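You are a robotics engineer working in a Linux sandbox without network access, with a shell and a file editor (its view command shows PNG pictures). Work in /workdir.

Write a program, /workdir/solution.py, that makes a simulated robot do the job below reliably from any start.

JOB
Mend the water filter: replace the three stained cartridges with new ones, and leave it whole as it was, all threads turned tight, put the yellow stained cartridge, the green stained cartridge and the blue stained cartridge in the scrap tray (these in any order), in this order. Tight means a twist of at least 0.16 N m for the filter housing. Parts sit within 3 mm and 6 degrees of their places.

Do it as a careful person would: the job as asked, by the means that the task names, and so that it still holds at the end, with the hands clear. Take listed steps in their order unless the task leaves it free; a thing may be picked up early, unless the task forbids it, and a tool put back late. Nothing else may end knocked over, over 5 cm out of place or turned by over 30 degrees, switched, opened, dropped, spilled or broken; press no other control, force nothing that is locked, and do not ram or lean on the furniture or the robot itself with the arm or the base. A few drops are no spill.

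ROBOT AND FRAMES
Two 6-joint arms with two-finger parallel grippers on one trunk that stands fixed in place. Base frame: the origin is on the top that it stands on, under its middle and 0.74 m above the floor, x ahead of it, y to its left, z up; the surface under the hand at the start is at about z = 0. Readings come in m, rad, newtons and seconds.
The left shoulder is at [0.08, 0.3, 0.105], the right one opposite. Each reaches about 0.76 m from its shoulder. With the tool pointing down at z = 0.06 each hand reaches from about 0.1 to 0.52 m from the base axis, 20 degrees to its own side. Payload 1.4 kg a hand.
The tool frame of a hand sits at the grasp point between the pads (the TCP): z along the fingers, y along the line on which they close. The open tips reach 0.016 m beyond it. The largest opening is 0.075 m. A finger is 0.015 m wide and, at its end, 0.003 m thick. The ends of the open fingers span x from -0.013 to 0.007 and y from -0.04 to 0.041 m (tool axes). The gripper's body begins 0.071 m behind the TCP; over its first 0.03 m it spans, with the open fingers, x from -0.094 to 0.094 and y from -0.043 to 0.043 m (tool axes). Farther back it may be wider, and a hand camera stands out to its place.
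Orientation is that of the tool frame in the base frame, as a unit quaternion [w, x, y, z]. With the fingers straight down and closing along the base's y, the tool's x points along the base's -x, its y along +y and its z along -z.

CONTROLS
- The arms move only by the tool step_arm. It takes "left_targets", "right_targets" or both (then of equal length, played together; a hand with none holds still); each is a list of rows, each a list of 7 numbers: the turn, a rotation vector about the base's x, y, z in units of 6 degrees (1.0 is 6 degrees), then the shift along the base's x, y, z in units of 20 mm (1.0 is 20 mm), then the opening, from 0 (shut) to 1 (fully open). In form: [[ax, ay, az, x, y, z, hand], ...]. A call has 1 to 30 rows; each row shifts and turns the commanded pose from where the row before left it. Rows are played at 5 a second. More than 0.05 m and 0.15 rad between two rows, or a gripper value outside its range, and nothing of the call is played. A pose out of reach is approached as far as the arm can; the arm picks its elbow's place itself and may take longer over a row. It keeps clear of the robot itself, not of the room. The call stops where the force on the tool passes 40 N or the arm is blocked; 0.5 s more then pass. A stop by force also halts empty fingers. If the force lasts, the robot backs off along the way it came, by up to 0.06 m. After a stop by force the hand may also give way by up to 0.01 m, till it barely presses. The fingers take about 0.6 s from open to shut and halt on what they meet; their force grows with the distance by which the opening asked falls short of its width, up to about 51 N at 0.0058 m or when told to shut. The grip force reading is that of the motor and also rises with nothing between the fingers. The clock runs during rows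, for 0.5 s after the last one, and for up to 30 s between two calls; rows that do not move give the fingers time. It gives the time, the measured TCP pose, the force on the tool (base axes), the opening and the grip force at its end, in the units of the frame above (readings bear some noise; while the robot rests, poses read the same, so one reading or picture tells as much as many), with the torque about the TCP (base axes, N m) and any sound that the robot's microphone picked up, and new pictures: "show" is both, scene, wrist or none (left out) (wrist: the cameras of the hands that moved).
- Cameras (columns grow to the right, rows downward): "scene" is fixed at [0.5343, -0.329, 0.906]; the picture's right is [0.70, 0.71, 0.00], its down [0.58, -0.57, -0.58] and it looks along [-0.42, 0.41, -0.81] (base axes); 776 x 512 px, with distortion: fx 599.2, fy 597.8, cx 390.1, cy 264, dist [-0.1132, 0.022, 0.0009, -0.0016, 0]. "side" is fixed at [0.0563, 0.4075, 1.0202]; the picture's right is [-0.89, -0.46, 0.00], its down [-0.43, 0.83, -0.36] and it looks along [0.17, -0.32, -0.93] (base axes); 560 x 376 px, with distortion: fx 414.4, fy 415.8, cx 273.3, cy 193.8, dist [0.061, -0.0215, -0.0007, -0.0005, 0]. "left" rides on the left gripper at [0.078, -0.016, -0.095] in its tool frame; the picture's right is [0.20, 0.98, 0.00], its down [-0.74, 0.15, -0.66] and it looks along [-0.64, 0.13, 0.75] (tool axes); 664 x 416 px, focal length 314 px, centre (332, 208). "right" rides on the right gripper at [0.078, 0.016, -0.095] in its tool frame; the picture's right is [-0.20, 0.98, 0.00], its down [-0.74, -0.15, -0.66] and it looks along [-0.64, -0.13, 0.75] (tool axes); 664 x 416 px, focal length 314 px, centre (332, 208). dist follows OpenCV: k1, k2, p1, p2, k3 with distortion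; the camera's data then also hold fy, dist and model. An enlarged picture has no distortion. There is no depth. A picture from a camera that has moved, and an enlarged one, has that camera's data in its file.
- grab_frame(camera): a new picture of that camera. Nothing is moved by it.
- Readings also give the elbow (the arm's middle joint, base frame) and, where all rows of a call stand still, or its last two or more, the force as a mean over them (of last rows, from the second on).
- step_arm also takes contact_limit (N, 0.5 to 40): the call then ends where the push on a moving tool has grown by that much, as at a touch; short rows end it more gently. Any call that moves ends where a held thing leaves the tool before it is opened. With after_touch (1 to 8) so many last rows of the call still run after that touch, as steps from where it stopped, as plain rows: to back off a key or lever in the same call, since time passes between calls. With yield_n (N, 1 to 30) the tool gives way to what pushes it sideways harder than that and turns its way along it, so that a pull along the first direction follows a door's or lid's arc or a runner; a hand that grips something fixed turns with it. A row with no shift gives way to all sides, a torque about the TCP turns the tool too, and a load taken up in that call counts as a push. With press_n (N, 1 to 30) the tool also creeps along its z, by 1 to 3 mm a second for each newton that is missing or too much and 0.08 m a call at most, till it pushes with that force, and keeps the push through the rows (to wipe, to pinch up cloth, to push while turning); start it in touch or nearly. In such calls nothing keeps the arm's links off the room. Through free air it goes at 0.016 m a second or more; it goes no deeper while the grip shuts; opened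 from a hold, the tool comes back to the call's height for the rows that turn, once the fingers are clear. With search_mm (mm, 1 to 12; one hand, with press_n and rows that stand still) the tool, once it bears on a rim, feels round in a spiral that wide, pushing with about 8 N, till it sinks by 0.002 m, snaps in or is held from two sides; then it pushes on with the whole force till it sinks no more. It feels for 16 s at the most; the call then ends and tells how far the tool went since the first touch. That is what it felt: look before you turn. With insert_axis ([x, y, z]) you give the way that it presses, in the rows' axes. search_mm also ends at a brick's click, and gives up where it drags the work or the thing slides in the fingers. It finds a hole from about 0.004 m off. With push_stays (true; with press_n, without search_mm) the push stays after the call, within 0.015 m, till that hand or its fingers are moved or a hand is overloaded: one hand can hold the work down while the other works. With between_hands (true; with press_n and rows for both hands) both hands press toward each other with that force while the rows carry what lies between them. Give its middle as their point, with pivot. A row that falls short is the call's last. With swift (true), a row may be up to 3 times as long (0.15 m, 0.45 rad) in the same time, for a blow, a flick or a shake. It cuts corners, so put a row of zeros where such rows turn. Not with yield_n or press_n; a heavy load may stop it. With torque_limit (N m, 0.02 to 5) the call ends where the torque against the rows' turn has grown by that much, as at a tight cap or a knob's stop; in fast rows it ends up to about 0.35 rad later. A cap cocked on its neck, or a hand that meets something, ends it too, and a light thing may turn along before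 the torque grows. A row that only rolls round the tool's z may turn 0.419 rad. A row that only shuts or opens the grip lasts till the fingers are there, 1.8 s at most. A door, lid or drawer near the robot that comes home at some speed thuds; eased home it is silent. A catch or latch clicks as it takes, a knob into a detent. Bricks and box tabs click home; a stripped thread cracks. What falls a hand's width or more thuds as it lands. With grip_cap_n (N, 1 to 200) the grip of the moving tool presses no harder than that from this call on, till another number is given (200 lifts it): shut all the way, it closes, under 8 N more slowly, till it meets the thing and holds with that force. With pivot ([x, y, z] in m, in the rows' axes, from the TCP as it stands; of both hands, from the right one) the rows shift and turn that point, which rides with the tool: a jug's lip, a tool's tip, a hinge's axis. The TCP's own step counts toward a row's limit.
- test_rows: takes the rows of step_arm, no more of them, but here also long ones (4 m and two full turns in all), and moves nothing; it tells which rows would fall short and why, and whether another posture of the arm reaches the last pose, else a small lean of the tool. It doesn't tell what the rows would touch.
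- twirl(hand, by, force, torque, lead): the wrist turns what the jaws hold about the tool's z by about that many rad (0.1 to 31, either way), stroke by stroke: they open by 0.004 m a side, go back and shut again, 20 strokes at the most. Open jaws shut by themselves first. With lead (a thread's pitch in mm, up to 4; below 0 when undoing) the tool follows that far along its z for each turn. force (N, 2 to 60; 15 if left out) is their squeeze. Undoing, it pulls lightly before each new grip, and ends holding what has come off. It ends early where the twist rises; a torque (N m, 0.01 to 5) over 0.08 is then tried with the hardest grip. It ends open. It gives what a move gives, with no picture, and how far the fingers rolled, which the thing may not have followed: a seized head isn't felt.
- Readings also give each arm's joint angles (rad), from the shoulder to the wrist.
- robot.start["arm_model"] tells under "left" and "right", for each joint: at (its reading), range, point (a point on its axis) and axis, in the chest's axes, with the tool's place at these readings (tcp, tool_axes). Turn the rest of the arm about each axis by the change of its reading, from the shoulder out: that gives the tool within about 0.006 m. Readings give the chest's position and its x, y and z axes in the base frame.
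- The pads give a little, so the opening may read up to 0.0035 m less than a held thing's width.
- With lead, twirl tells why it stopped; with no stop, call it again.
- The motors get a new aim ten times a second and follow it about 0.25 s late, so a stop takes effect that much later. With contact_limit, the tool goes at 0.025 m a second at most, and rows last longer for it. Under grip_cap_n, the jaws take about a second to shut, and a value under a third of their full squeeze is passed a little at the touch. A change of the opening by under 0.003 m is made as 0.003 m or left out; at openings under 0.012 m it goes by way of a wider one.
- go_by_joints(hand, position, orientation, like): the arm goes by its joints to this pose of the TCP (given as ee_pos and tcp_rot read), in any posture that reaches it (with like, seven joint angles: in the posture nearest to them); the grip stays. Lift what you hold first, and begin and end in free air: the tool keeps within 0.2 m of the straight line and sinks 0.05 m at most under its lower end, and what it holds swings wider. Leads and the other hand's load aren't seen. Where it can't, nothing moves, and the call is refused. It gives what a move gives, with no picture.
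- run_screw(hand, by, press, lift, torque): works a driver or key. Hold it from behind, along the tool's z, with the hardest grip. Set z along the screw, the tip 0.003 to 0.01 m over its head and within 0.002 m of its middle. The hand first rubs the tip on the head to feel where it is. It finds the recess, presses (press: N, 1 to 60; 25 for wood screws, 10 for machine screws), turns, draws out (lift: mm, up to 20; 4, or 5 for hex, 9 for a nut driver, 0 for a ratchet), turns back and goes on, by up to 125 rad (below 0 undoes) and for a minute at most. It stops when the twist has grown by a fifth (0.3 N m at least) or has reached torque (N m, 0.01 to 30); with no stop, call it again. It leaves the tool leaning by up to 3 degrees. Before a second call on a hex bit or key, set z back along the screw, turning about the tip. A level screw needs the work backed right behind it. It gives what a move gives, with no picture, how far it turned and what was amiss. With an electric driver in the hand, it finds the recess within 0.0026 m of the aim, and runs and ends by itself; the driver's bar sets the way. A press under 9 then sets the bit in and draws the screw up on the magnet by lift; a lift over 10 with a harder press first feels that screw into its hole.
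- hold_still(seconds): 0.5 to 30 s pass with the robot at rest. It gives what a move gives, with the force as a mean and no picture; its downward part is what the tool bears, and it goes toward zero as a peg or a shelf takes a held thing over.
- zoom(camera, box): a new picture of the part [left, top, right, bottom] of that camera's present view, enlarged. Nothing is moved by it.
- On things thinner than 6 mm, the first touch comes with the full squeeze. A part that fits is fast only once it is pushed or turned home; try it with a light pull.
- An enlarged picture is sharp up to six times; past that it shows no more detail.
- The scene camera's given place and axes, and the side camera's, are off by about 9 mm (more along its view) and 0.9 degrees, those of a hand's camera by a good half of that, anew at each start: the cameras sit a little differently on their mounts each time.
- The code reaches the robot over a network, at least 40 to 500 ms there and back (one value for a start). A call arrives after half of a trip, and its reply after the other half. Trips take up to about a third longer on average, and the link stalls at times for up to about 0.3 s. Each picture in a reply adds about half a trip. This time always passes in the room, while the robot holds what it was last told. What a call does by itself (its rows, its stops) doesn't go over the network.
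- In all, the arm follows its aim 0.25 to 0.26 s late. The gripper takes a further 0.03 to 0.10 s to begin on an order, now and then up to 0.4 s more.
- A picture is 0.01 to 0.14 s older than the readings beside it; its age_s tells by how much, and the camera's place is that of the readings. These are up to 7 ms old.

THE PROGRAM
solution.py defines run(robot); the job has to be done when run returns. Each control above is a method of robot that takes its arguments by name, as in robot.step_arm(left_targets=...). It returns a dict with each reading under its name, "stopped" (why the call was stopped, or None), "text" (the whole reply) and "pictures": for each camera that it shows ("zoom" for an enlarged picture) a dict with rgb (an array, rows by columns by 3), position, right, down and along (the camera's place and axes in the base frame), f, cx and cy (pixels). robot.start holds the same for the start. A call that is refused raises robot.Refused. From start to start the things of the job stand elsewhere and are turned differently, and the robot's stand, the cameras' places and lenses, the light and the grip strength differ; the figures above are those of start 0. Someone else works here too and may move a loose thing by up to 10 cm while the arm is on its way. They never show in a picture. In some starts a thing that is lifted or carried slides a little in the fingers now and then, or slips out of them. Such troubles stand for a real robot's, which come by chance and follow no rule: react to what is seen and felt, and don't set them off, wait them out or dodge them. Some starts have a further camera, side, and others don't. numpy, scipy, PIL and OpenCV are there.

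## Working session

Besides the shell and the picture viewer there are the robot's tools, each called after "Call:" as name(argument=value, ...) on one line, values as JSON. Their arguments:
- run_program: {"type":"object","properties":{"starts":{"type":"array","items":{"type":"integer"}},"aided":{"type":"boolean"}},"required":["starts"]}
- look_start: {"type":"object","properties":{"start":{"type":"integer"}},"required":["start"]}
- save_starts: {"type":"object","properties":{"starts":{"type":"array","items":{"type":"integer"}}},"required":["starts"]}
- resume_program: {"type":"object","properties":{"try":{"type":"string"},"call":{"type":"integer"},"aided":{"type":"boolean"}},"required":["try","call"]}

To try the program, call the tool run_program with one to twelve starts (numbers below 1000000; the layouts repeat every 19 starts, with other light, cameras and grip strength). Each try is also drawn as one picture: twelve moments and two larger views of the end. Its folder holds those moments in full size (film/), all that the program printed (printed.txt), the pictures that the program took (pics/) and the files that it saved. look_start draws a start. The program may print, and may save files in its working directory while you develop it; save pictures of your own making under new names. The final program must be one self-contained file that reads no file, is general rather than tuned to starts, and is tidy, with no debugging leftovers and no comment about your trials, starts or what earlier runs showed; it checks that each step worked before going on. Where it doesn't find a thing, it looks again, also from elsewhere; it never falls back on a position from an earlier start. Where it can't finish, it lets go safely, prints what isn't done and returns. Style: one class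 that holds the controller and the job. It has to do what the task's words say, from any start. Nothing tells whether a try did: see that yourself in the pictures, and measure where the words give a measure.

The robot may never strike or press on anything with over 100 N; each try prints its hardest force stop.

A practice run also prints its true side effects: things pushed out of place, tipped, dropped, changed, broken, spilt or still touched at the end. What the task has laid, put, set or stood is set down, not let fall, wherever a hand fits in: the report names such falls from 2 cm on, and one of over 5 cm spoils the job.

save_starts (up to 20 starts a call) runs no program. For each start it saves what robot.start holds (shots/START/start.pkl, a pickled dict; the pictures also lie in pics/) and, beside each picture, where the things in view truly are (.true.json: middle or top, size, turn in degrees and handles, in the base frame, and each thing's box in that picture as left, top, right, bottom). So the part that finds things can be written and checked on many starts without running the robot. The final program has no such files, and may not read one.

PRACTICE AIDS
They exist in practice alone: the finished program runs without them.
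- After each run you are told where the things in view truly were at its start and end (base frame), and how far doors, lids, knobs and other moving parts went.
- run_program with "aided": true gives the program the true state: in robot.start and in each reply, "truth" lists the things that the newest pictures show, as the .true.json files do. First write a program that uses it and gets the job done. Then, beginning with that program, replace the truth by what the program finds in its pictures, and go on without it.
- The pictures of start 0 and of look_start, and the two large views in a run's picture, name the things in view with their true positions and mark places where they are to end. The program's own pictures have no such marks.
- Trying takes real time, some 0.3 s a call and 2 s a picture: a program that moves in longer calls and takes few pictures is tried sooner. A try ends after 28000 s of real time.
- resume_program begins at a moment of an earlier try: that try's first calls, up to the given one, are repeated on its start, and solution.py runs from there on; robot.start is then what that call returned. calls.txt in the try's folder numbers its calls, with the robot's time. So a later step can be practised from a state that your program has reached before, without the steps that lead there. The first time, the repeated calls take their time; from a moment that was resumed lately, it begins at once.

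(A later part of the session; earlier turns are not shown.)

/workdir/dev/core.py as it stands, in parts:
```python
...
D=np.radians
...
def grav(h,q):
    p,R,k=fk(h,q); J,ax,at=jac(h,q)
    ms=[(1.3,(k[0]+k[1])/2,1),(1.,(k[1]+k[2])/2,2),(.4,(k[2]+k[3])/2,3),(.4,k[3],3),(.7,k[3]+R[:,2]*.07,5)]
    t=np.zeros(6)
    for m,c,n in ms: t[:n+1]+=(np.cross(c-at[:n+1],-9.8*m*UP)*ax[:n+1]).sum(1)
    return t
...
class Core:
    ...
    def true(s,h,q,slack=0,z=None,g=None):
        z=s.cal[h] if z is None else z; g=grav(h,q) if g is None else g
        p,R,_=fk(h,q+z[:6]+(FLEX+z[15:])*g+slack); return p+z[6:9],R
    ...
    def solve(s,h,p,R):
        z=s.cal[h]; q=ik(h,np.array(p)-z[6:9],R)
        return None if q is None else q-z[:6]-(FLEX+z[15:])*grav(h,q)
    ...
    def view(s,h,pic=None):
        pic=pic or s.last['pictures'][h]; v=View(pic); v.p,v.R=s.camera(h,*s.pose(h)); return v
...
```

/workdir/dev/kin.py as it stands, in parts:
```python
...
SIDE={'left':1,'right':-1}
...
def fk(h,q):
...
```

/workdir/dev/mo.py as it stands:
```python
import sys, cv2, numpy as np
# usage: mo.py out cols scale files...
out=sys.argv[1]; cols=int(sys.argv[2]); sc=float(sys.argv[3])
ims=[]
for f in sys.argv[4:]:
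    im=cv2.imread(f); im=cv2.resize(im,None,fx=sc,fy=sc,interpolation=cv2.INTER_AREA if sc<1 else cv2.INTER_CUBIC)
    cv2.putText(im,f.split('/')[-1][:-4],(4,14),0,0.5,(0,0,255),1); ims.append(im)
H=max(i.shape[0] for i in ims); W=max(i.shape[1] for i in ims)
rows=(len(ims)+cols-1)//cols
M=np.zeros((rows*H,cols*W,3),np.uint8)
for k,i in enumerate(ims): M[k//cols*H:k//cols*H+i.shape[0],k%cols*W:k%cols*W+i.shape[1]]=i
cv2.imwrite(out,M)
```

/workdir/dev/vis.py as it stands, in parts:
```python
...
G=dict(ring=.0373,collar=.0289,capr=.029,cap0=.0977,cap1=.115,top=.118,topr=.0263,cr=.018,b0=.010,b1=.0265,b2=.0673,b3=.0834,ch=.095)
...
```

```bash
cd /workdir/dev && cat > a10.py <<'EOF'
from core import *
import matplotlib; matplotlib.use('Agg')
EOF
python3 a10.py 2>&1 | tail -1; cat > a10.py <<'EOF'
from core import *
def load(f):
    out=[]; f=open(f,'rb')
    while True:
        try: out.append(pickle.load(f))
        except EOFError: return out
T=load('../runs/016_start12/trace.pkl')[1:]
L=np.array([t[3]-t[2] for t in T]); Q=np.array([t[2] for t in T]); Dd=np.array([t[4] for t in T]); G=np.array([grav('left',q) for q in Q])
dq=np.diff(Q,axis=0,prepend=Q[:1])
for j in range(6):
  for name,sel in (('jmove',np.arange(len(T))%2==0),('line',np.arange(len(T))%2==1)):
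    ok=(abs(dq[:,j])>.01)&sel
    if ok.sum()<5: continue
    sg=np.sign(dq[:,j]); A=np.c_[sg,np.ones(len(T)),G[:,j],sg*(abs(G[:,j])-abs(G[:,j]).mean())][ok]; x,*_=np.linalg.lstsq(A,L[ok,j]*1e3,rcond=None)
    x2,*_=np.linalg.lstsq(A[:,:2],L[ok,j]*1e3,rcond=None)
    print(j,name,ok.sum(),'band,bias,g,gband',np.round(x,1),'res',np.round(np.std(A@x-L[ok,j]*1e3),1),'| simple',np.round(x2,1),np.round(np.std(A[:,:2]@x2-L[ok,j]*1e3),1),'g range',np.round([G[:,j].min(),G[:,j].max()],1))
for i in range(1,40): print(np.round(dq[i]*1e3).astype(int),np.round(L[i]*1e3).astype(int),np.round(Dd[i],1))
EOF
python3 a10.py
```

```text
ModuleNotFoundError: No module named 'matplotlib'
0 jmove 34 band,bias,g,gband [7.2 1.9 0.  0. ] res 5.1 | simple [7.2 1.9] 5.1 g range [0. 0.]
1 jmove 34 band,bias,g,gband [11.8 -0.3  1.1 -0.1] res 5.4 | simple [12.5  3.6] 5.4 g range [1.5 5.9]
1 line 19 band,bias,g,gband [ 1.4 -1.4 -3.7 -1.3] res 3.1 | simple [ 7.8 -7.8] 4.1 g range [1.5 5.9]
2 jmove 32 band,bias,g,gband [ 19.9 -77.4  13.9  -3.2] res 5.5 | simple [21.4 -4.1] 5.7 g range [4.9 5.6]
2 line 35 band,bias,g,gband [ 0.9  0.9  2.7 -2.1] res 4.3 | simple [8. 8.] 4.3 g range [4.9 5.6]
3 jmove 34 band,bias,g,gband [21.9 -0.1  0.7 10.5] res 4.5 | simple [22.4 -0.5] 4.8 g range [0.  0.7]
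3 line 35 band,bias,g,gband [ 12.2 -12.2  -2.9  -2. ] res 3.4 | simple [ 12.8 -12.8] 3.4 g range [0.  0.7]
4 jmove 32 band,bias,g,gband [17.   0.8  2.4 13.3] res 3.0 | simple [16.9  0.5] 3.1 g range [-0.2  0.2]
5 jmove 33 band,bias,g,gband [19.   0.5  0.   0. ] res 4.5 | simple [19.   0.5] 4.5 g range [-0.  0.]
[  -3    4  110 -114    0    1] [ -6   4  16 -24  13  18] [-1.   0.5  1.  -1.   1.   1. ]
[ 457   59 -239  193   80  215] [  5  11 -17  19  14  16] [ 1.  1. -1.  1.  1.  1.]
[  5  -9 103 -93   3   4] [  0 -21  23 -29  11  12] [ 1. -1.  1. -1.  1.  1.]
[388 -84 -68 123 365 583] [  8 -13 -21  16  19  18] [ 1. -1. -1.  1.  1.  1.]
[  5 -13 105 -93   5   6] [  3 -15  21 -30  14  12] [ 1. -1.  1. -1.  1.  1.]
[ 145  -67 -145  245 -140 -101] [  4 -12 -23  23 -17 -21] [ 1. -1. -1.  1. -1. -1.]
[  2 -22 111 -85  -5  -9] [  2 -15  20 -28 -12 -12] [ 1. -1.  1. -1. -1. -1.]
[-1019   165  -177    11  -768 -1591] [-11  11 -23  25 -18 -21] [-1.  1. -1.  1. -1. -1.]
[ -1 -18 108 -89  -3  -5] [-10 -22  21 -26 -14 -16] [-1. -1.  1. -1. -1. -1.]
[221  76 -11 -57 459 892] [  6  15  -5 -24  13  19] [ 1.   1.  -0.8 -1.   1.   1. ]
[  1   0 109 -97   1   8] [  5  -4  20 -26  12  11] [ 1. -0.  1. -1.  1.  1.]
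[ 456 -225 -162  178 -188 -317] [  1 -10 -23  24 -20 -26] [ 1. -1. -1.  1. -1. -1.]
[  1 -28 120 -85  -5  -6] [ -1 -12  15 -26 -15 -20] [ 1. -1.  1. -1. -1. -1.]
[  93  210 -111  124    2 -207] [  1  16 -28  25 -18 -25] [ 1.  1. -1.  1. -1. -1.]
[  0 -11 100 -96  -4  -3] [  2 -17  18 -20 -14 -22] [ 1. -1.  1. -1. -1. -1.]
[-194 -168 -158   95  268  633] [ -6 -11 -25  24  11  14] [-1. -1. -1.  1.  1.  1.]
[  0 -30 118 -84   1   2] [ -6 -15  20 -27  10  12] [-1. -1.  1. -1.  1.  1.]
[-507  220 -221  223 -362 -817] [ -9  16 -30  26 -18 -17] [-1.  1. -1.  1. -1. -1.]
[ -1 -28 119 -95  -3  -3] [ -8 -15  11 -19 -15 -14] [-1. -1.  1. -1. -1. -1.]
[ 342   52 -225   62  306  740] [  5  11 -22  23  15  17] [ 1.  1. -1.  1.  1.  1.]
[  1 -36 130 -97   1   5] [  4 -20  18 -22  13  13] [ 1. -1.  1. -1.  1.  1.]
[ 271  118 -151  158    7   43] [  7  20 -31  24  12  16] [ 1.  1. -1.  1.  1.  1.]
[   6  -24  126 -101    3    4] [  1 -16  10 -19   9  12] [ 1. -1.  1. -1.  1.  1.]
[  44 -259  333 -307 -171 -315] [ 11 -17  16 -24 -15 -18] [ 1. -1.  1. -1. -1. -1.]
[  1 -14 105 -94  -2  -5] [ 10 -14  18 -26 -13 -13] [ 1. -1.  1. -1. -1. -1.]
[-129  180 -382  354   67   56] [ -9  22 -34  30  17  15] [-1.  1. -1.  1.  1.  1.]
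[ -4 -16 106 -82   2   0] [ -5 -17  16 -28  15  15] [-1. -1.  1. -1.  1.  1.]
[-56 101   0  45 193 641] [-10  19   2  22  14  18] [-1.   1.   0.3  1.   1.   1. ]
[  0   2 102 -96   3   7] [-10 -11  14 -23  11  11] [-1.  -0.5  1.  -1.   1.   1. ]
[-164   65 -229  126  -94 -353] [-10  19 -29  25 -20 -22] [-1.  1. -1.  1. -1. -1.]
[ -8  -4  95 -87  -8  -7] [ -3 -19  21 -29 -12 -15] [-1. -1.  1. -1. -1. -1.]
[ 239 -428   67   54   51   -3] [25 -7 18 23 26 30] [ 1. -1.  1.  1.  1.  1.]
[ 14 -28 120 -79  10  10] [ 11 -13  20 -29  15  20] [ 1. -1.  1. -1.  1.  1.]
[407 208  37 -52 189 476] [ 11  11  14 -19  17  20] [ 1.  1.  1. -1.  1.  1.]
[  4  -5  96 -87   2   9] [  7 -14  20 -30  15  11] [ 1.  -0.6  1.  -1.   1.   1. ]
[ -361   129  -185   148  -457 -1159] [ -7  14 -27  22 -13 -20] [-1.  1. -1.  1. -1. -1.]
[ -2   2  94 -96  -1  -3] [ -5   6  15 -24 -12 -18] [-1.   0.7  1.  -1.  -1.  -1. ]
[ 302  -23 -232  257  361 1141] [  7  -5 -25  24  15  15] [ 1. -1. -1.  1.  1.  1.]
[  2   2 102 -91   1   6] [  4 -21  21 -26  14   8] [ 1. -1.  1. -1.  1.  1.]
```

```bash
cd /workdir/dev && cat > a11.py <<'EOF'
from core import *
import json,glob
for n in range(19):
    T={}
    for f in glob.glob(f'../shots/{n}/pics/*.true.json'):
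        d=json.load(open(f)); d=d if isinstance(d,list) else d['things']
        for t in d:
            if 'centre' in t: T[(t['name'],tuple(t['centre']))]=t
    st=pickle.load(open(f'../shots/{n}/start.pkl','rb'))
    b=[t for t in T.values() if t['name']=='filter base'][0]; a=D(b['yaw']+180); row=np.array([np.cos(a),np.sin(a)]); fr=np.array([-row[1],row[0]]); g=np.array(b['centre'][:2])+.027*row
    loc=lambda p:np.round([(np.array(p[:2])-g)@row,(np.array(p[:2])-g)@fr],3)
    L=[(loc(t['centre']),t['yaw']-b['yaw']) for t in T.values() if t['name']=='leaflet']
    print(n,'green',g.round(3),'leaf',L,'Lhand',loc(st['left_ee_pos']),'Rhand',loc(st['right_ee_pos']),'new',[tuple(t['centre'][:2]) for t in T.values() if t['name']=='filter cartridge'],st['chest position'] if n<1 else '')
    for h in SIDE:
        q=np.delete(st[h+'_joint angles'],2); assert np.linalg.norm(fk(h,q)[0]-st[h+'_ee_pos'])<.002
EOF
python3 a11.py | sed 's/array//g; s/np.float64//g'; python3 mo.py m0.png 4 0.5 ../shots/{0..11}/pics/000_scene.png
```

```text
0 green [0.345 0.092] leaf [(([ 0.165, -0.197]), -4.0)] Lhand [ 0.2   -0.055] Rhand [-0.385 -0.053] new [(0.19, -0.15), (0.292, -0.246), (0.126, -0.02)] [0.0, 0.0001, 0.105]
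1 green [0.395 0.092] leaf [(([ 0.258, -0.205]), -6.0)] Lhand [ 0.199 -0.005] Rhand [-0.386 -0.004] new [(0.259, 0.043), (0.297, -0.224), (0.325, -0.327)] 
2 green [0.395 0.092] leaf [(([ 0.233, -0.221]), 0.0)] Lhand [ 0.2   -0.005] Rhand [-0.384 -0.004] new [(0.367, -0.162), (0.18, 0.095), (0.252, -0.311)] 
3 green [0.345 0.042] leaf [(([ 0.207, -0.205]), 7.0)] Lhand [ 0.249 -0.054] Rhand [-0.334 -0.054] new [(0.091, -0.17), (0.25, -0.198), (0.194, 0.018)] 
4 green [0.345 0.042] leaf [(([ 0.264, -0.191]), -6.0)] Lhand [ 0.25  -0.055] Rhand [-0.335 -0.054] new [(0.374, -0.21), (0.28, -0.221), (0.171, 0.106)] 
5 green [0.395 0.092] leaf [(([ 0.229, -0.198]), 4.0)] Lhand [ 0.2   -0.004] Rhand [-0.384 -0.005] new [(0.301, -0.309), (0.19, -0.178), (0.165, 0.015)] 
6 green [0.395 0.092] leaf [(([ 0.21 , -0.193]), 1.0)] Lhand [ 0.2   -0.004] Rhand [-0.384 -0.006] new [(0.252, -0.287), (0.236, 0.038), (0.234, -0.103)] 
7 green [0.395 0.192] leaf [] Lhand [0.101 0.088] Rhand [-0.484 -0.004] new [(0.286, 0.055), (0.351, -0.257), (0.109, -0.155)] 
8 green [ 0.345 -0.008] leaf [(([ 0.192, -0.196]), -6.0)] Lhand [ 0.3   -0.054] Rhand [-0.285 -0.054] new [(0.224, -0.22), (0.191, -0.374), (0.164, -0.136)] 
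9 green [0.395 0.092] leaf [(([ 0.164, -0.182]), -2.0)] Lhand [ 0.201 -0.003] Rhand [-0.384 -0.005] new [(0.347, -0.213), (0.202, -0.018), (0.224, -0.187)] 
10 green [ 0.345 -0.058] leaf [(([ 0.226, -0.181]), -1.0)] Lhand [ 0.349 -0.054] Rhand [-0.235 -0.055] new [(0.21, -0.417), (0.192, -0.266), (0.214, -0.118)] 
11 green [0.395 0.092] leaf [(([ 0.279, -0.211]), 4.0)] Lhand [ 0.201 -0.004] Rhand [-0.384 -0.005] new [(0.283, -0.064), (0.236, 0.07), (0.217, -0.226)] 
12 green [0.345 0.042] leaf [(([ 0.22 , -0.201]), 1.0)] Lhand [ 0.251 -0.053] Rhand [-0.334 -0.053] new [(0.144, -0.183), (0.237, 0.015), (0.161, 0.008)] 
13 green [ 0.345 -0.008] leaf [(([ 0.189, -0.222]), -1.0)] Lhand [ 0.3   -0.055] Rhand [-0.285 -0.055] new [(0.234, -0.297), (0.172, -0.185), (0.217, 0.022)] 
14 green [ 0.274 -0.002] leaf [(([ 0.203, -0.234]), 0.0)] Lhand [0.296 0.119] Rhand [-0.18  -0.232] new [(0.006, -0.116), (0.109, 0.07), (0.208, 0.075)] 
15 green [0.395 0.092] leaf [(([ 0.177, -0.201]), -8.0)] Lhand [ 0.2   -0.005] Rhand [-0.384 -0.004] new [(0.357, -0.311), (0.281, -0.319), (0.182, -0.075)] 
16 green [ 0.345 -0.058] leaf [(([ 0.303, -0.212]), 6.0)] Lhand [ 0.351 -0.053] Rhand [-0.235  0.037] new [(0.442, -0.309), (0.279, -0.364), (0.239, -0.214)] 
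17 green [0.395 0.092] leaf [(([ 0.194, -0.193]), 1.0)] Lhand [ 0.199 -0.003] Rhand [-0.385 -0.004] new [(0.239, 0.11), (0.39, -0.245), (0.231, -0.206)] 
18 green [0.295 0.042] leaf [(([ 0.249, -0.213]), -1.0)] Lhand [ 0.251 -0.103] Rhand [-0.335 -0.106] new [(0.062, -0.134), (0.207, -0.192), (0.272, -0.337)] 
```

View /workdir/dev/m0.png

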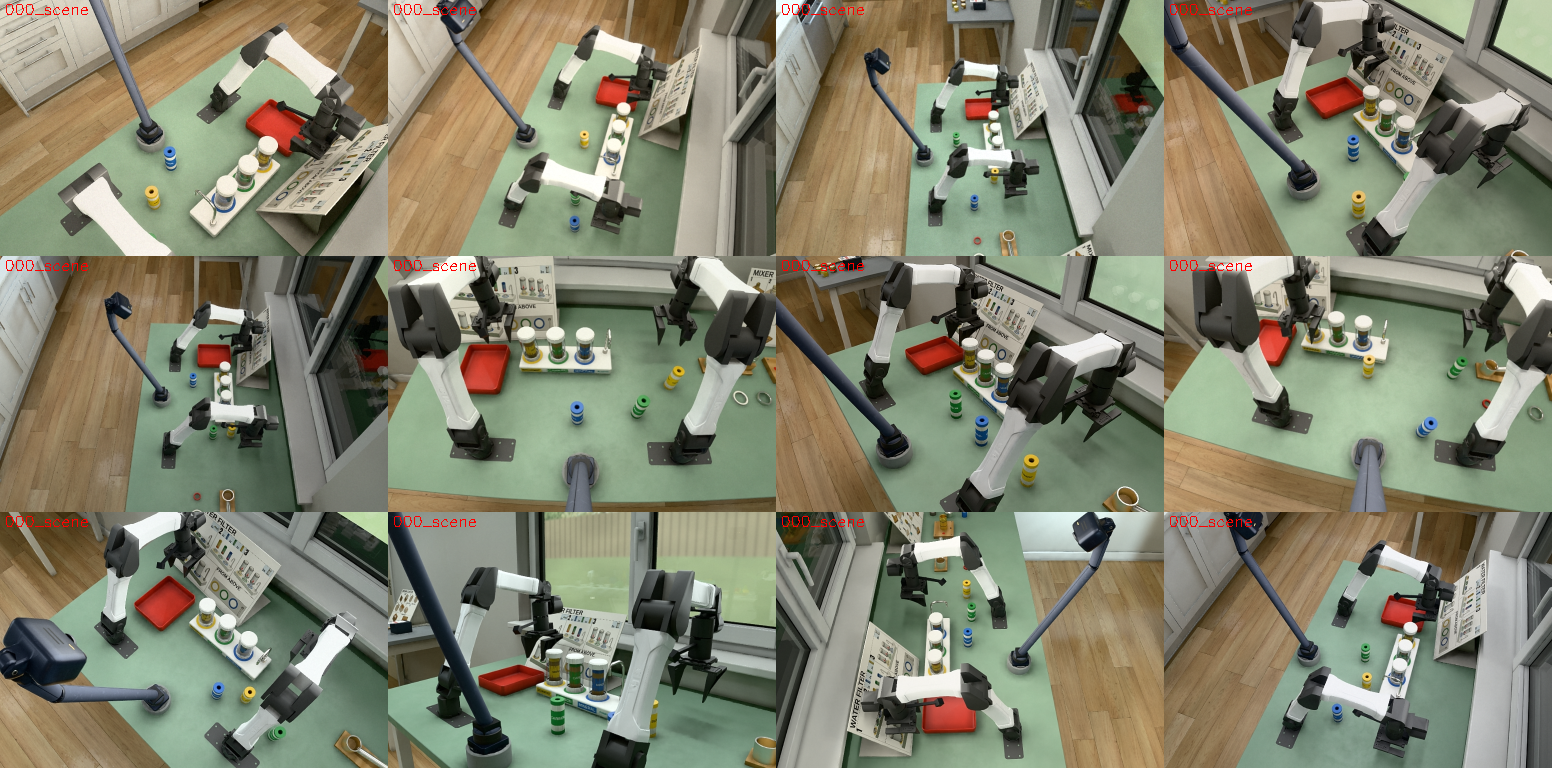

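```bash
mkdir -p /workdir/src && cd /workdir/src && cat > a_head.py <<'EOF'
"""Renew the three cartridges of the water filter, then put the stained ones in the scrap tray.

Every part is a stack of coloured round bands. The fixed cameras find the parts roughly; the hand
cameras, calibrated on the filter itself, measure them again before each grasp and each insertion.
Lengths are in metres, angles in radians.
"""
from itertools import product
from types import SimpleNamespace as Record

import cv2
import numpy as np
from scipy.optimize import least_squares
from scipy.spatial.transform import Rotation

UP = np.array([0., 0., 1.])
DEG = np.pi / 180

# The arms.
SIDES = {'left': 1, 'right': -1}
JOINT_LOW = np.array([-2.583, -1.536, .035, -1.536, .035, -2.059])
JOINT_HIGH = np.array([3.019, 2.059, 3.054, 1.536, 3.107, 2.059])
TOOL_DOWN = np.diag([-1., 1., -1.])
WRIST_TO_TCP = np.array([-.044, 0, -.1663])
FULL_GAP = .075
FINGERTIP = np.array([.0065, 0, .016])
FRICTION_LAG = np.array([.010, .018, .023, .026, .019, .019])
BACKLASH = .0025
FLEX = np.array([.0015, .002, .004])
# Spread of the calibration: joint offsets, shift of the base, place and turn of the camera, flex.
MODEL_SPREAD = np.r_[np.array([2.5, 1.5, 1.5, 3, 3, 3]) * DEG, .03, .025, .015,
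                     [.006] * 3, [.012] * 3, .001, .002, .003]

# The filter and its parts.
COLOURS = ('blue', 'green', 'yellow')
STATION_PITCH = .095
DECK = .034
NECK_HEIGHT = .012
SPIGOT_HEIGHT = .02
THREAD_PITCH = .003
THREAD_TURN = 730 * DEG
CARTRIDGE_RADIUS, CARTRIDGE_LENGTH = .018, .095
HOUSING_RADIUS, HOUSING_LENGTH = .029, .118
TRAY_HALF, TRAY_RIM, TRAY_FLOOR = np.array([.08, .1]), .04, .004
# Hue, its half width, and the least saturation.
HUES = {'yellow': (50, 9, .42), 'green': (135, 28, .38), 'blue': (212, 20, .42),
        'red': (3, 12, .55), 'brown': (35, 9, .35)}


# ---------------------------------------------------------------- geometry

def unit(v):
    return v / np.maximum(np.linalg.norm(v, axis=-1, keepdims=True), 1e-12)


def ramp(x, zero, one):
    return np.clip((x - zero) / (one - zero), 0, 1)


def wrap(angle):
    return (angle + np.pi) % (2 * np.pi) - np.pi


def heading(angle):
    return np.stack([np.cos(angle), np.sin(angle), np.zeros_like(angle)], -1)


def turn(vector):
    return Rotation.from_rotvec(vector).as_matrix()


def turn_vector(matrix):
    return Rotation.from_matrix(matrix).as_rotvec()


def about(axis, angle):
    """Rotation matrices about a base axis (0, 1 or 2), for any array of angles."""
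    i, j = (axis + 1) % 3, (axis + 2) % 3
    matrix = np.zeros(np.shape(angle) + (3, 3))
    matrix[..., axis, axis] = 1
    matrix[..., i, i] = matrix[..., j, j] = np.cos(angle)
    matrix[..., j, i] = np.sin(angle)
    matrix[..., i, j] = -np.sin(angle)
    return matrix


def attitude(azimuth, tilt):
    """Tool axes with the fingers leaning by tilt from straight down towards azimuth."""
    return about(2, azimuth) @ about(1, -np.asarray(tilt)) @ TOOL_DOWN


def eased(count):
    t = np.linspace(0, 1, count + 1)[1:]
    return .4 * t + .6 * t * t * (3 - 2 * t)


# ---------------------------------------------------------------- kinematics

def arm_base(side):
    return np.array([.06, side * .3, .105])


def forward(side, q):
    """TCP, tool axes and the places of shoulder, elbow and both wrist joints."""
    axes = about(2, -side * q[..., 0])
    joints = [arm_base(side) + axes @ [.02, 0, 0]]
    for angle, link in ((q[..., 1], [0, 0, .264]), (q[..., 2] - np.pi / 2, [.245, 0, .06]),
                        (q[..., 3] - np.pi / 2, [0, 0, -.074])):
        axes = axes @ about(1, angle)
        joints.append(joints[-1] + axes @ link)
    axes = axes @ about(0, side * (q[..., 4] - np.pi / 2)) @ about(2, side * q[..., 5])
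    return joints[-1] + axes @ WRIST_TO_TCP, axes @ TOOL_DOWN, np.stack(joints, -2)


def inverse(side, place, axes):
    """Joint angles for a pose of the TCP; a pose out of reach gives an elbow beyond its range."""
    axes = axes @ TOOL_DOWN
    wrist = place - axes @ WRIST_TO_TCP - arm_base(side)
    yaw = np.arctan2(wrist[..., 1], wrist[..., 0])
    local = about(2, -yaw) @ axes
    pitch = np.arctan2(local[..., 0, 2], local[..., 2, 2])
    lean = -np.arcsin(np.clip(local[..., 1, 2], -1, 1))
    roll = np.arctan2(local[..., 1, 0], local[..., 1, 1])
    out = np.hypot(wrist[..., 0], wrist[..., 1]) - .02 + .074 * np.sin(pitch)
    high = wrist[..., 2] + .074 * np.cos(pitch)
    upper, fore = .264, np.hypot(.245, .06)
    cosine = (out ** 2 + high ** 2 - upper ** 2 - fore ** 2) / (2 * upper * fore)
    bend = np.arccos(np.clip(cosine, -1, 1))
    shoulder = np.arctan2(out, high) - np.arctan2(fore * np.sin(bend), upper + fore * np.cos(bend))
    elbow = np.where(cosine < .98, bend + np.arctan2(.06, .245), -1)
    return np.stack([-side * yaw, shoulder, elbow, pitch + np.pi - shoulder - elbow,
                     np.pi / 2 + side * lean, side * roll], -1)


def joint_margin(q):
    return np.minimum(q - JOINT_LOW, JOINT_HIGH - q).min(-1)


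def sag(side, q, flex):
    """How far the three pitch joints give under the weight of the links beyond them."""
    _, axes, joints = forward(side, q)
    outward = heading(-side * q[..., 0])
    reach = (joints * outward[..., None, :]).sum(-1)
    hand = reach[..., 3] + .07 * (axes[..., 2] * outward).sum(-1)
    give = np.zeros(q.shape)
    mass, moment = 1.1, .4 * reach[..., 3] + .7 * hand
    for link, weight in ((2, .4), (1, 1.), (0, 1.3)):
        mass += weight
        moment = moment + weight * (reach[..., link] + reach[..., link + 1]) / 2
        give[..., link + 1] = flex[link] * 9.8 * (moment - mass * reach[..., link])
    return give


def true_pose(side, q, model):
    place, axes, joints = forward(side, q + model[:6] + sag(side, q, FLEX + model[15:]))
    return place + model[6:9], axes, joints + model[6:9]


def true_angles(side, place, axes, model):
    q = inverse(side, place - model[6:9], axes) - model[:6]
    return q - sag(side, q, FLEX + model[15:])


def camera_mount(side, model):
    """Place and axes of the hand camera in the tool frame."""
    along = unit(np.array([-.6431, .1333 * side, .7541]))
    right = unit(np.cross(along, [0, 0, -side])) * side
    axes = np.column_stack([right, np.cross(along, right), along])
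    return np.array([.0776, -.016 * side, -.0946]) + model[9:12], turn(model[12:15]) @ axes
EOF
cat > b_vision.py <<'EOF'


# ---------------------------------------------------------------- shapes

def cartridge_bands(colour, pleats):
    """Bands are (radius, low, high, colour), measured along the axis from the foot."""
    cuts = (0, .011, .027, .068, .084, CARTRIDGE_LENGTH)
    return [(CARTRIDGE_RADIUS, cuts[i], cuts[i + 1], (colour, pleats)[i % 2]) for i in range(5)]


HOUSING_BANDS = [(HOUSING_RADIUS, 0, .016, 'white'), (HOUSING_RADIUS, .0977, .115, 'white'),
                 (.0263, .115, HOUSING_LENGTH, 'white')]


def ring_bands(colour):
    return [(.0373, 0, 0, colour)]


def neck_bands():
    return [(.025, 0, NECK_HEIGHT, 'white')]


def part(bands, foot, axis=UP):
    return Record(bands=bands, foot=np.array(foot, float), axis=np.array(axis, float))


def facing(eye, foot, axis):
    """Unit vectors square to the axis: towards the eye, and across the line of sight."""
    offset = eye - foot
    near = unit(offset - (offset * axis).sum(-1, keepdims=True) * axis)
    return near, np.cross(axis, near)


def hidden(points, eye, parts):
    """Which points lie behind a band of one of the parts."""
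    result = np.zeros(len(points), bool)
    sight = eye - points
    for item in parts:
        offset = points - item.foot
        height, rise = offset @ item.axis, sight @ item.axis + 1e-9
        offset, run = offset - np.outer(height, item.axis), sight - np.outer(rise, item.axis)
        a, b, c = (run * run).sum(1) + 1e-12, (offset * run).sum(1), (offset * offset).sum(1)
        for radius, low, high, _ in item.bands:
            if high > low:
                square = b * b - a * (c - (radius - .0006) ** 2)
                root = np.sqrt(np.maximum(square, 0))
                ends = (low + .0003 - height) / rise, (high - .0003 - height) / rise
                enter = np.maximum(np.maximum((-b - root) / a, np.minimum(*ends)), 0)
                leave = np.minimum(np.minimum((-b + root) / a, np.maximum(*ends)), 1)
                result |= (square > 0) & (enter < leave)
    return result


def outlines(eye, item):
    """The edges of a part as (points, tangents, outward directions, colour inside, outside)."""
    axis = item.axis
    near, across = facing(eye, item.foot, axis)
    distance, level = (eye - item.foot) @ near, (eye - item.foot) @ axis
    found = []

    def arc(radius, height, first, last, outward, inside, outside):
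        t = np.linspace(first, last, int((last - first) * radius / .0035) + 2)
        radial = np.outer(np.cos(t), near) + np.outer(np.sin(t), across)
        found.append((item.foot + radius * radial + height * axis, np.cross(axis, radial),
                      radial if outward is None else 0 * radial + outward, inside, outside))

    for i, (radius, low, high, colour) in enumerate(item.bands):
        if high == low:
            arc(radius, low, 0, 6.2, None, colour, 'white')
            continue
        limb = np.arccos(min(radius / max(distance, 1e-3), .9))
        if high - low > .008:
            heights = np.linspace(low + .002, high - .002, int((high - low) / .003))
            for sign in (-1, 1):
                radial = np.cos(limb) * near + sign * np.sin(limb) * across
                points = item.foot + radius * radial + np.outer(heights, axis)
                found.append((points, 0 * points + axis, 0 * points + radial, colour, None))
        for height, sign in ((low, -1), (high, 1)):
            beyond = item.bands[i + sign] if 0 <= i + sign < len(item.bands) else None
            if beyond and height in beyond[1:3]:
                if colour in COLOURS:
                    arc(radius, height, .25 - limb, limb - .25, sign * axis, colour, beyond[3])
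            elif (level - height) * sign < 0:
                arc(radius, height, .25 - limb, limb - .25, sign * axis, colour, None)
            elif not beyond:
                arc(radius, height, limb + .15, 2 * np.pi - limb - .15, None, colour, None)
    return found


def probes(eye, item):
    """Groups of (points, colour, wanted): where a colour has to show, or has to be absent."""
    near, across = facing(eye, item.foot, item.axis)

    def ring(radius, heights, angles):
        return np.array([item.foot + radius * (np.cos(t) * near + np.sin(t) * across)
                         + h * item.axis for t in angles for h in heights])

    groups, beside = [], []
    for radius, low, high, colour in item.bands:
        if high == low:
            groups.append((ring(radius - .004, [low], np.linspace(-2.2, 2.2, 11)), colour, True))
        elif high - low > .008:
            heights = np.linspace(low, high, 8)[[1, 6]] if high - low > .03 else [(low + high) / 2]
            groups.append((ring(radius, heights, np.linspace(-.9, .9, 5)), colour, True))
            if colour == item.bands[0][3]:
                beside.append(ring(radius + .007, heights, [-1.5, 1.5]))
    radius, _, high, colour = item.bands[-1]
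    if high > NECK_HEIGHT:
        end = high if (eye - item.foot) @ item.axis > high / 2 else 0
        if end or colour != 'white':
            groups.append((ring(radius * .72, [end], np.arange(7) * .9), colour, True))
        if colour == 'white':
            beside.append(ring(radius, [.04, .06, .08], [-1.1, 1.1]))
        groups.append((np.vstack(beside), colour, False))
    return groups


# ---------------------------------------------------------------- pictures

def likeness(rgb, colour):
    """From 0 to 1: how well each pixel fits the colour."""
    hsv = cv2.cvtColor(np.float32(rgb).reshape(-1, 1, 3) / 255, cv2.COLOR_RGB2HSV)
    hue, saturation, value = np.moveaxis(hsv.reshape(rgb.shape), -1, 0)
    if colour == 'white':
        return ramp(saturation, .26, .14) * ramp(value, .22, .4)
    middle, half, least = HUES[colour]
    return (ramp(np.abs((hue - middle + 180) % 360 - 180), half + 6, half)
            * ramp(saturation, least - .06, least + .06) * ramp(value, .08, .16))


def make_view(picture):
    u, _, v = np.linalg.svd(np.column_stack([picture[k] for k in ('right', 'down', 'along')]))
    return Record(rgb=np.float32(picture['rgb']), eye=np.array(picture['position'], float),
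                  axes=u @ v, focal=np.array([picture['f'], picture.get('fy', picture['f'])]),
                  centre=np.array([picture['cx'], picture['cy']]) - .5,
                  lens=np.array(picture.get('dist', np.zeros(5)), float), maps={},
                  usable=np.ones(picture['rgb'].shape[:2], np.float32))


def project(view, points):
    local = (points - view.eye) @ view.axes
    x, y = np.moveaxis(np.clip(local[..., :2] / np.maximum(local[..., 2:], 1e-3), -9, 9), -1, 0)
    if view.lens.any():
        k1, k2, p1, p2, k3 = view.lens
        r2 = np.minimum(x * x + y * y, 1)
        radial = 1 + r2 * (k1 + r2 * (k2 + r2 * k3))
        x, y = (x * radial + 2 * p1 * x * y + p2 * (r2 + 2 * x * x),
                y * radial + p1 * (r2 + 2 * y * y) + 2 * p2 * x * y)
    return np.stack([x, y], -1) * view.focal + view.centre


def sample(image, pixels, border=cv2.BORDER_CONSTANT):
    flat = np.float32(pixels).reshape(1, -1, 2)
    values = [cv2.remap(image, flat[:, i:i + 30000], None, cv2.INTER_LINEAR, borderMode=border)[0]
              for i in range(0, flat.shape[1], 30000)]
    return np.concatenate(values).reshape(pixels.shape[:-1] + image.shape[2:])


def colour_map(view, colour):
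    if colour not in view.maps:
        view.maps[colour] = np.float32(likeness(view.rgb, colour) * view.usable)
    return view.maps[colour]


def agreement(view, groups):
    """From 0 to 1 for each candidate: how well its groups of probes fit the picture."""
    logs, weights = 0, 0
    for points, colour, wanted in groups:
        pixels = project(view, points)
        seen = sample(view.usable, pixels).mean(-1)
        share = sample(colour_map(view, colour), pixels).mean(-1) / np.maximum(seen, 1e-6)
        weight = np.minimum(2 * seen, 1)
        logs = logs + weight * np.log(.08 + .92 * np.clip(share if wanted else 1 - share, 0, 1))
        weights = weights + weight
    cover = weights / len(groups)
    return np.exp(logs / np.maximum(weights, 1e-6)) * ramp(cover, .25, .7)


def visible_probes(view, parts, others=()):
    groups = []
    for item in parts:
        for points, colour, wanted in probes(view.eye, item):
            points = points[~hidden(points, view.eye, [*parts, *others])]
            if len(points) > 1:
                groups.append((points, colour, wanted))
    return groups


def match(view, parts, feet, axes=UP, others=()):
    """Agreement of the picture with the parts, if they stood together at each of the feet."""
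    def frames(foot, axis):
        near, across = facing(view.eye, foot, axis)
        return np.stack([near, across, 0 * near + axis], -2)

    own, there = frames(parts[0].foot, parts[0].axis), frames(feet, axes)
    groups = [(feet[:, None] + ((points - parts[0].foot) @ own.T) @ there, colour, wanted)
              for points, colour, wanted in visible_probes(view, parts, others)]
    return agreement(view, groups) if groups else np.zeros(len(feet))


def grid(centre, half, step):
    x, y = (np.arange(-h, h + step / 2, step) for h in np.broadcast_to(half, 2))
    return centre + np.stack(np.meshgrid(x, y, [0.], indexing='ij'), -1).reshape(-1, 3)


def moved(points, pivot, frame, motion):
    """Points after a turn about the pivot and a shift, both given in the axes of the frame."""
    spin = np.swapaxes(turn(motion[..., :3] @ frame.T), -1, -2)
    return (points - pivot) @ spin + (pivot + motion[..., 3:] @ frame.T)[..., None, :]


def moved_part(item, pivot, frame, motion):
    foot, tip = moved(np.array([item.foot, item.foot + item.axis]), pivot, frame, motion)
    return part(item.bands, foot, tip - foot)


def coarse_motion(view, parts, pivot, frame, spread, others=()):
    """A wide random search for the motion of the parts that best explains the colours."""
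    groups = visible_probes(view, parts, others)
    random = np.random.default_rng(0)
    mean, cover = np.zeros(6), np.diag(np.square(spread))
    for count in [2500] + [300] * 7:
        motions = random.multivariate_normal(mean, cover, count)
        scores = agreement(view, [(moved(points, pivot, frame, motions), colour, wanted)
                                  for points, colour, wanted in groups])
        scores *= np.exp(-.01 * np.square(motions / spread).sum(1))
        best = motions[np.argsort(-scores)[:25]]
        mean, cover = best.mean(0), 1.4 * np.cov(best.T) + np.diag(np.square(spread)) * 1e-4
    return mean


def find_edges(view, parts, others, reach):
    """Seek each outline point within reach pixels: points, their pixels, normals, number sought."""
    steps = np.arange(-reach - 4, reach + 4.1, .5)
    count = len(steps) - 16
    found, sought = [(np.zeros((0, 3)), np.zeros((0, 2)), np.zeros((0, 2)))], 0
    for points, tangents, outward, inside, outside in (
            edge for item in parts for edge in outlines(view.eye, item)):
        free = ((sample(view.usable, project(view, points)) > .99)
                & ~hidden(points, view.eye, [*parts, *others]))
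        if not free.any():
            continue
        points, pixels = points[free], project(view, points[free])
        along = unit(project(view, points + 1e-4 * tangents[free]) - pixels)
        normal = along[:, ::-1] * [-1, 1]
        normal *= np.sign(((project(view, points + 1e-4 * outward[free]) - pixels)
                           * normal).sum(1, keepdims=True))
        lines = pixels[:, None] + steps[:, None] * normal[:, None]
        profile = sum(sample(view.rgb, lines + k * along[:, None], cv2.BORDER_REPLICATE)
                      for k in (-1, 0, 1)) / 3
        inner, outer = ((profile[:, k:k + count] + profile[:, k + 2:k + 2 + count]) / 2
                        for k in (3, 11))
        fits = likeness(inner, inside) * (likeness(outer, outside) if outside else 1)
        if inside != 'white':
            fits = fits * (1 - likeness(outer, inside))
        slope = np.linalg.norm(profile[:, 6:6 + count] - profile[:, 10:10 + count], axis=-1)
        score = (fits * np.minimum(slope, 40 + .25 * slope)
                 * np.exp(-.5 * (steps[8:-8] / (.9 * reach)) ** 2))
        rows, best = np.arange(len(points)), score.argmax(1)
        change = (outer - inner)[rows, best][:, None]
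        window = profile[rows[:, None], best[:, None] + np.arange(4, 13)] - inner[rows, best][:, None]
        crossed = np.clip((window * change).sum(-1) / ((change * change).sum(-1) + 1e-6), 0, 1)
        offset = steps[best + 8] + .5 * (.5 - crossed).sum(1)
        good = (score[rows, best] > 10) & (fits[rows, best] > .4) & (best > 0) & (best < count - 1)
        found.append((points[good], (pixels + offset[:, None] * normal)[good], normal[good]))
        sought += len(points)
    return (*map(np.vstack, zip(*found)), sought)


def fit_motion(view, parts, pivot, frame, spread, others=(), motion=None, reaches=(6, 4, 2.5, 2)):
    """The motion of the parts that lays their outlines on the edges of the picture."""
    motion = np.zeros(6) if motion is None else motion
    spread = np.asarray(spread, float)
    for reach in reaches:
        placed = [moved_part(item, pivot, frame, motion) for item in parts]
        points, pixels, normals, sought = find_edges(view, placed, others, reach)
        points = (points - pivot - frame @ motion[3:]) @ turn(frame @ motion[:3]) + pivot

        def misses(trial):
            return ((project(view, moved(points, pivot, frame, trial)) - pixels) * normals).sum(1)

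        for _ in range(5):
            miss = misses(motion)
            slopes = np.array([misses(motion + step) - miss for step in np.eye(6) * 1e-5]).T / 1e-5
            weighted = slopes.T / (1 + (miss / (.25 * reach)) ** 2)
            certainty = weighted @ slopes / 1.5 ** 2
            motion = motion - np.linalg.solve(certainty + np.diag(spread ** -2),
                                              weighted @ miss / 1.5 ** 2 + motion / spread ** 2)
    edges = int((np.abs(misses(motion)) < .9).sum())
    return Record(motion=motion, certainty=certainty, edges=edges, share=edges / max(sought, 1),
                  parts=[moved_part(item, pivot, frame, motion) for item in parts])


def correct_camera(view, motion):
    """Undo, by moving the camera, a motion that the parts seem to have made about its centre."""
    back = turn(motion[:3]).T
    view.eye, view.axes = view.eye - back @ motion[3:], back @ view.axes


def fingertips(brightest):
    """Pixels of both fingertips, from the brightest value that each pixel has shown."""
    grey = cv2.GaussianBlur(np.float32(brightest), (0, 0), .7)
    dark = np.percentile(grey[200:330, 150:520], 10)
    light = np.percentile(grey[90:220, 180:480], 70)
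    mask = cv2.morphologyEx(np.uint8(grey < (dark + light) / 2), cv2.MORPH_OPEN, np.ones((3, 3)))
    tips = []
    for left, right in ((170, 332), (332, 500)):
        count, labels, stats, _ = cv2.connectedComponentsWithStats(mask[100:260, left:right])
        rooted = [i for i in range(1, count) if stats[i, 1] + stats[i, 3] == 160 and stats[i, 1]]
        if not rooted:
            return None
        rows, columns = np.nonzero(labels == max(rooted, key=lambda i: stats[i, 4]))
        x, y = columns[rows <= rows.min() + 1].mean() + left, rows.min() + 100.
        column = cv2.getRectSubPix(grey, (1, 11), (float(x), float(y)))[:, 0]
        low, span = column[-3:].mean(), max(column[:3].mean() - column[-3:].mean(), 1)
        tips.append((x, y - 5.5 + np.clip((column - low) / span, 0, 1).sum()))
    return np.array(tips)
EOF
cat > /workdir/dev/t_det.py <<'EOF'
import sys,pickle,json,glob,time
exec(open('/workdir/src/a_head.py').read()+open('/workdir/src/b_vision.py').read())
np.set_printoptions(precision=3,suppress=True,linewidth=200)
def truth(n):
    T={}
    for f in glob.glob(f'/workdir/shots/{n}/pics/*.true.json'):
        d=json.load(open(f)); d=d if isinstance(d,list) else d['things']
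        for t in d:
            if 'centre' in t: T[(t['name'],tuple(t['centre']))]=t
    return list(T.values())
def closed(c,foot): return [part(ring_bands(c),foot),part(HOUSING_BANDS,foot),part(cartridge_bands(c,'brown'),foot)]
def peaks(feet,sc,n=2):
    out=[]; sc=sc.copy()
    for _ in range(n):
        i=sc.argmax(); out.append((feet[i],sc[i])); sc[np.linalg.norm(feet-feet[i],axis=1)<.035]=0
    return out
if __name__=='__main__':
  print(camera_mount(1,np.zeros(18)),camera_mount(-1,np.zeros(18)))
  for n in range(19):
    st=pickle.load(open(f'/workdir/shots/{n}/start.pkl','rb')); T=truth(n)
    new=np.array([t['centre'] for t in T if t['name']=='filter cartridge']); H=np.array(sorted([t['centre'] for t in T if t['name']=='filter housing'],key=lambda c:c[1]))
    for cam in('scene','side'):
        v=make_view(st['pictures'][cam]); t0=time.time(); line=f'{n:2d} {cam:5s}'
        for kind in('new','st'):
          for c in COLOURS:
            feet=grid(np.array([.25,0,0 if kind=='new' else DECK]),(.35,.55),.004)
            feet=feet[sample(colour_map(v,c),project(v,feet+UP*.047))>.2]
            if not len(feet): line+=' | none'; continue
            ref=np.array([.25,0,feet[0,2]])
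            sc=match(v,[part(cartridge_bands(c,'white'),ref)] if kind=='new' else closed(c,ref),feet)
            (p,a),(p2,b)=peaks(feet,sc); d=np.linalg.norm((new if kind=='new' else H)[:,:2]-p[:2],axis=1).min()
            line+=f' | {c[0]} {a:.2f}/{b:.2f} {d*1e3:3.0f}'
        print(line,f'{time.time()-t0:.1f}s')
EOF
cd /workdir/dev && python3 t_det.py
```

```text
(array([ 0.078, -0.016, -0.095]), array([[-0.203,  0.738, -0.643],
       [-0.979, -0.153,  0.133],
       [ 0.   ,  0.657,  0.754]])) (array([ 0.078,  0.016, -0.095]), array([[ 0.203,  0.738, -0.643],
       [-0.979,  0.153, -0.133],
       [ 0.   ,  0.657,  0.754]]))
 0 scene | b 0.56/0.49  10 | g 0.41/0.36 254 | y 0.64/0.49  13 | b 0.39/0.33 249 | g 0.34/0.34  46 | y 0.77/0.59  16 0.2s
 0 side  | b 0.54/0.36  10 | g 0.50/0.35  11 | y 0.41/0.36  24 | b 0.44/0.40 226 | g 0.42/0.37 286 | y 0.52/0.42 239 0.1s
 1 scene | b 0.54/0.32   8 | g 0.47/0.29  16 | y 0.43/0.40   6 | b 0.35/0.33 325 | g 0.31/0.30 258 | y 0.58/0.56  21 0.2s
 1 side  | b 0.66/0.39  31 | g 0.73/0.43  34 | y 0.54/0.46 174 | b 0.68/0.39  37 | g 0.56/0.36  40 | y 0.80/0.57  34 0.2s
 2 scene | b 0.50/0.47  26 | g 0.74/0.39  69 | y 0.43/0.40  45 | b 0.39/0.31 367 | g 0.36/0.30 246 | y 0.57/0.52 523 0.2s
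 2 side  | b 0.70/0.36  75 | g 0.97/0.49  31 | y 0.84/0.52  56 | b 0.64/0.35  51 | g 0.58/0.39  44 | y 0.86/0.53  34 0.2s
 3 scene | b 0.97/0.51  18 | g 0.39/0.38 138 | y 0.62/0.59 226 | b 0.81/0.36  20 | g 0.81/0.33  19 | y 0.90/0.54  27 0.2s
 3 side  | b 0.51/0.42  15 | g 0.40/0.39  32 | y 0.46/0.45 180 | b 0.53/0.52  34 | g 0.55/0.53  38 | y 0.51/0.50  47 0.1s
 4 scene | b 0.82/0.39  50 | g 0.55/0.34  51 | y 0.47/0.43  48 | b 0.38/0.34 203 | g 0.38/0.38 127 | y 0.56/0.53 441 0.2s
 4 side  | b 0.98/0.59  11 | g 0.84/0.84  11 | y 0.95/0.64  10 | b 0.37/0.36 441 | g 0.77/0.41  16 | y 0.90/0.56  17 0.2s
 5 scene | b 0.84/0.45  15 | g 0.61/0.40  12 | y 0.87/0.65  19 | b 0.58/0.39  21 | g 0.46/0.35  14 | y 0.75/0.65  19 0.2s
 5 side  | b 0.52/0.38   9 | g 0.55/0.34  12 | y 0.44/0.42  37 | b 0.46/0.40 219 | g 0.44/0.36 284 | y 0.61/0.58 455 0.1s
 6 scene | b 0.97/0.54  14 | g 0.98/0.56  13 | y 0.71/0.63  12 | b 0.82/0.38  18 | g 0.76/0.39  19 | y 0.93/0.60  21 0.3s
 6 side  | b 0.64/0.36  23 | g 0.30/0.27 175 | y 0.91/0.63  21 | b 0.75/0.36  18 | g 0.41/0.28  12 | y 0.81/0.55  17 0.2s
 7 scene | b 0.77/0.43  11 | g 0.95/0.51   7 | y 0.57/0.54 232 | b 0.62/0.39   5 | g 0.45/0.36   8 | y 0.58/0.57 482 0.2s
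 7 side  | b 0.63/0.34  11 | g 0.65/0.33  14 | y 0.45/0.44 268 | b 0.39/0.34 356 | g 0.35/0.32 336 | y 0.44/0.44  21 0.1s
 8 scene | b 0.61/0.49  12 | g 0.61/0.44  12 | y 0.50/0.47 282 | b 0.43/0.43  51 | g 0.43/0.42  43 | y 0.59/0.52  13 0.2s
 8 side  | b 0.53/0.41  16 | g 0.43/0.38  24 | y 0.58/0.41  20 | b 0.45/0.39 210 | g 0.40/0.38  29 | y 0.53/0.48 187 0.1s
 9 scene | b 0.46/0.44 178 | g 0.94/0.55  47 | y 0.72/0.65 262 | b 0.57/0.40  72 | g 0.52/0.46  66 | y 0.52/0.47  61 0.2s
 9 side  | b 0.50/0.42  21 | g 0.42/0.40  20 | y 0.47/0.46  25 | b 0.37/0.37  36 | g 0.37/0.35  45 | y 0.48/0.48  37 0.1s
10 scene | b 0.90/0.41  10 | g 0.93/0.52  12 | y 0.92/0.49  15 | b 0.45/0.36  18 | g 0.36/0.36   3 | y 0.70/0.47  11 0.2s
10 side  | b 0.55/0.44   6 | g 0.50/0.40   9 | y 0.52/0.44 188 | b 0.45/0.41 119 | g 0.42/0.41  52 | y 0.54/0.50 303 0.1s
11 scene | b 0.77/0.38  19 | g 0.67/0.44  22 | y 0.54/0.36  21 | b 0.39/0.36 273 | g 0.39/0.33 172 | y 0.55/0.53 146 0.1s
11 side  | b 0.63/0.42  16 | g 0.67/0.37  16 | y 0.54/0.52 159 | b 0.47/0.43 306 | g 0.42/0.41 146 | y 0.60/0.57 689 0.1s
12 scene | b 0.99/0.50  11 | g 0.98/0.53  10 | y 0.63/0.59 167 | b 0.59/0.36  13 | g 0.56/0.42  12 | y 0.70/0.46  11 0.2s
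12 side  | b 0.87/0.51  11 | g 0.79/0.51  14 | y 0.56/0.53 112 | b 0.37/0.33 182 | g 0.38/0.34 127 | y 0.74/0.52   9 0.2s
13 scene | b 1.00/0.62   5 | g 0.46/0.43 107 | y 1.00/0.70   4 | b 0.62/0.35   3 | g 0.66/0.42   4 | y 0.90/0.56   3 0.3s
13 side  | b 0.50/0.39  21 | g 0.44/0.39  29 | y 0.48/0.44  20 | b 0.55/0.54  35 | g 0.43/0.42 184 | y 0.62/0.55  37 0.1s
14 scene | b 0.54/0.41  17 | g 0.66/0.38   9 | y 0.77/0.52  10 | b 0.50/0.37  15 | g 0.40/0.37  15 | y 0.74/0.50  15 0.2s
14 side  | b 0.52/0.40   5 | g 0.40/0.40 100 | y 0.50/0.44 118 | b 0.40/0.39  91 | g 0.41/0.41  36 | y 0.55/0.52  30 0.2s
15 scene | b 0.99/0.47  13 | g 0.91/0.46   9 | y 0.76/0.60   6 | b 0.66/0.37  14 | g 0.59/0.37  15 | y 0.66/0.61  20 0.3s
15 side  | b 0.95/0.59   2 | g 0.96/0.59   1 | y 0.60/0.60  16 | b 0.78/0.41   7 | g 0.68/0.35   8 | y 0.79/0.47  14 0.3s
16 scene | b 0.56/0.49  24 | g 0.88/0.44  29 | y 0.56/0.53 269 | b 0.47/0.40  22 | g 0.37/0.36 229 | y 0.63/0.53  17 0.2s
16 side  | b 0.92/0.54  25 | g 0.90/0.54  27 | y 0.72/0.43  29 | b 0.37/0.36 141 | g 0.37/0.37 191 | y 0.55/0.43 396 0.1s
17 scene | b 0.51/0.47   5 | g 0.37/0.32 189 | y 0.94/0.53   8 | b 0.40/0.39  11 | g 0.46/0.32  14 | y 0.59/0.53   9 0.2s
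17 side  | b 0.64/0.42  38 | g 0.32/0.31 122 | y 0.97/0.62  21 | b 0.82/0.42  35 | g 0.72/0.35  40 | y 0.90/0.74  27 0.2s
18 scene | b 0.54/0.49   3 | g 0.60/0.44  15 | y 0.69/0.65   4 | b 0.61/0.40  10 | g 0.66/0.38   8 | y 0.90/0.54   3 0.2s
18 side  | b 0.61/0.41   4 | g 0.63/0.36   7 | y 0.45/0.44 359 | b 0.50/0.37 310 | g 0.46/0.39 191 | y 0.57/0.44 271 0.1s
```

```bash
cd /workdir/dev && python3 - <<'EOF'
s=open('../src/a_head.py').read()
s=s.replace("right = unit(np.cross(along, [0, 0, -side])) * side","right = unit(np.cross(UP, along) * -1)")
s=s.replace("right = unit(np.cross(UP, along) * -1)","right = unit(np.cross(along, UP))")
open('../src/a_head.py','w').write(s)
EOF
cat > t_crop.py <<'EOF'
from t_det import *
print(camera_mount(1,np.zeros(18))[1])
tiles=[]
for n,cam in ((0,'scene'),(0,'side'),(1,'scene'),(8,'scene'),(9,'side'),(13,'side'),(14,'scene'),(18,'scene')):
    st=pickle.load(open(f'/workdir/shots/{n}/start.pkl','rb')); T=truth(n); v=make_view(st['pictures'][cam]); col=[]
    for t in [t for t in T if t['name']=='filter cartridge']+[t for t in T if t['name']=='filter housing'][:2]:
        x=project(v,np.array(t['centre'])); c=cv2.getRectSubPix(v.rgb,(64,64),tuple(map(float,x))); col.append(cv2.resize(c,None,fx=3,fy=3,interpolation=cv2.INTER_NEAREST))
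    tiles.append(np.vstack(col))
cv2.imwrite('m0.png',np.hstack(tiles)[:,:,::-1])
EOF
python3 t_crop.py
```

```text
[[ 0.203 -0.738 -0.643]
 [ 0.979  0.153  0.133]
 [ 0.    -0.657  0.754]][ WARN:0@0.641] global loadsave.cpp:1063 imwrite_ Unsupported depth image for selected encoder is fallbacked to CV_8U.
```

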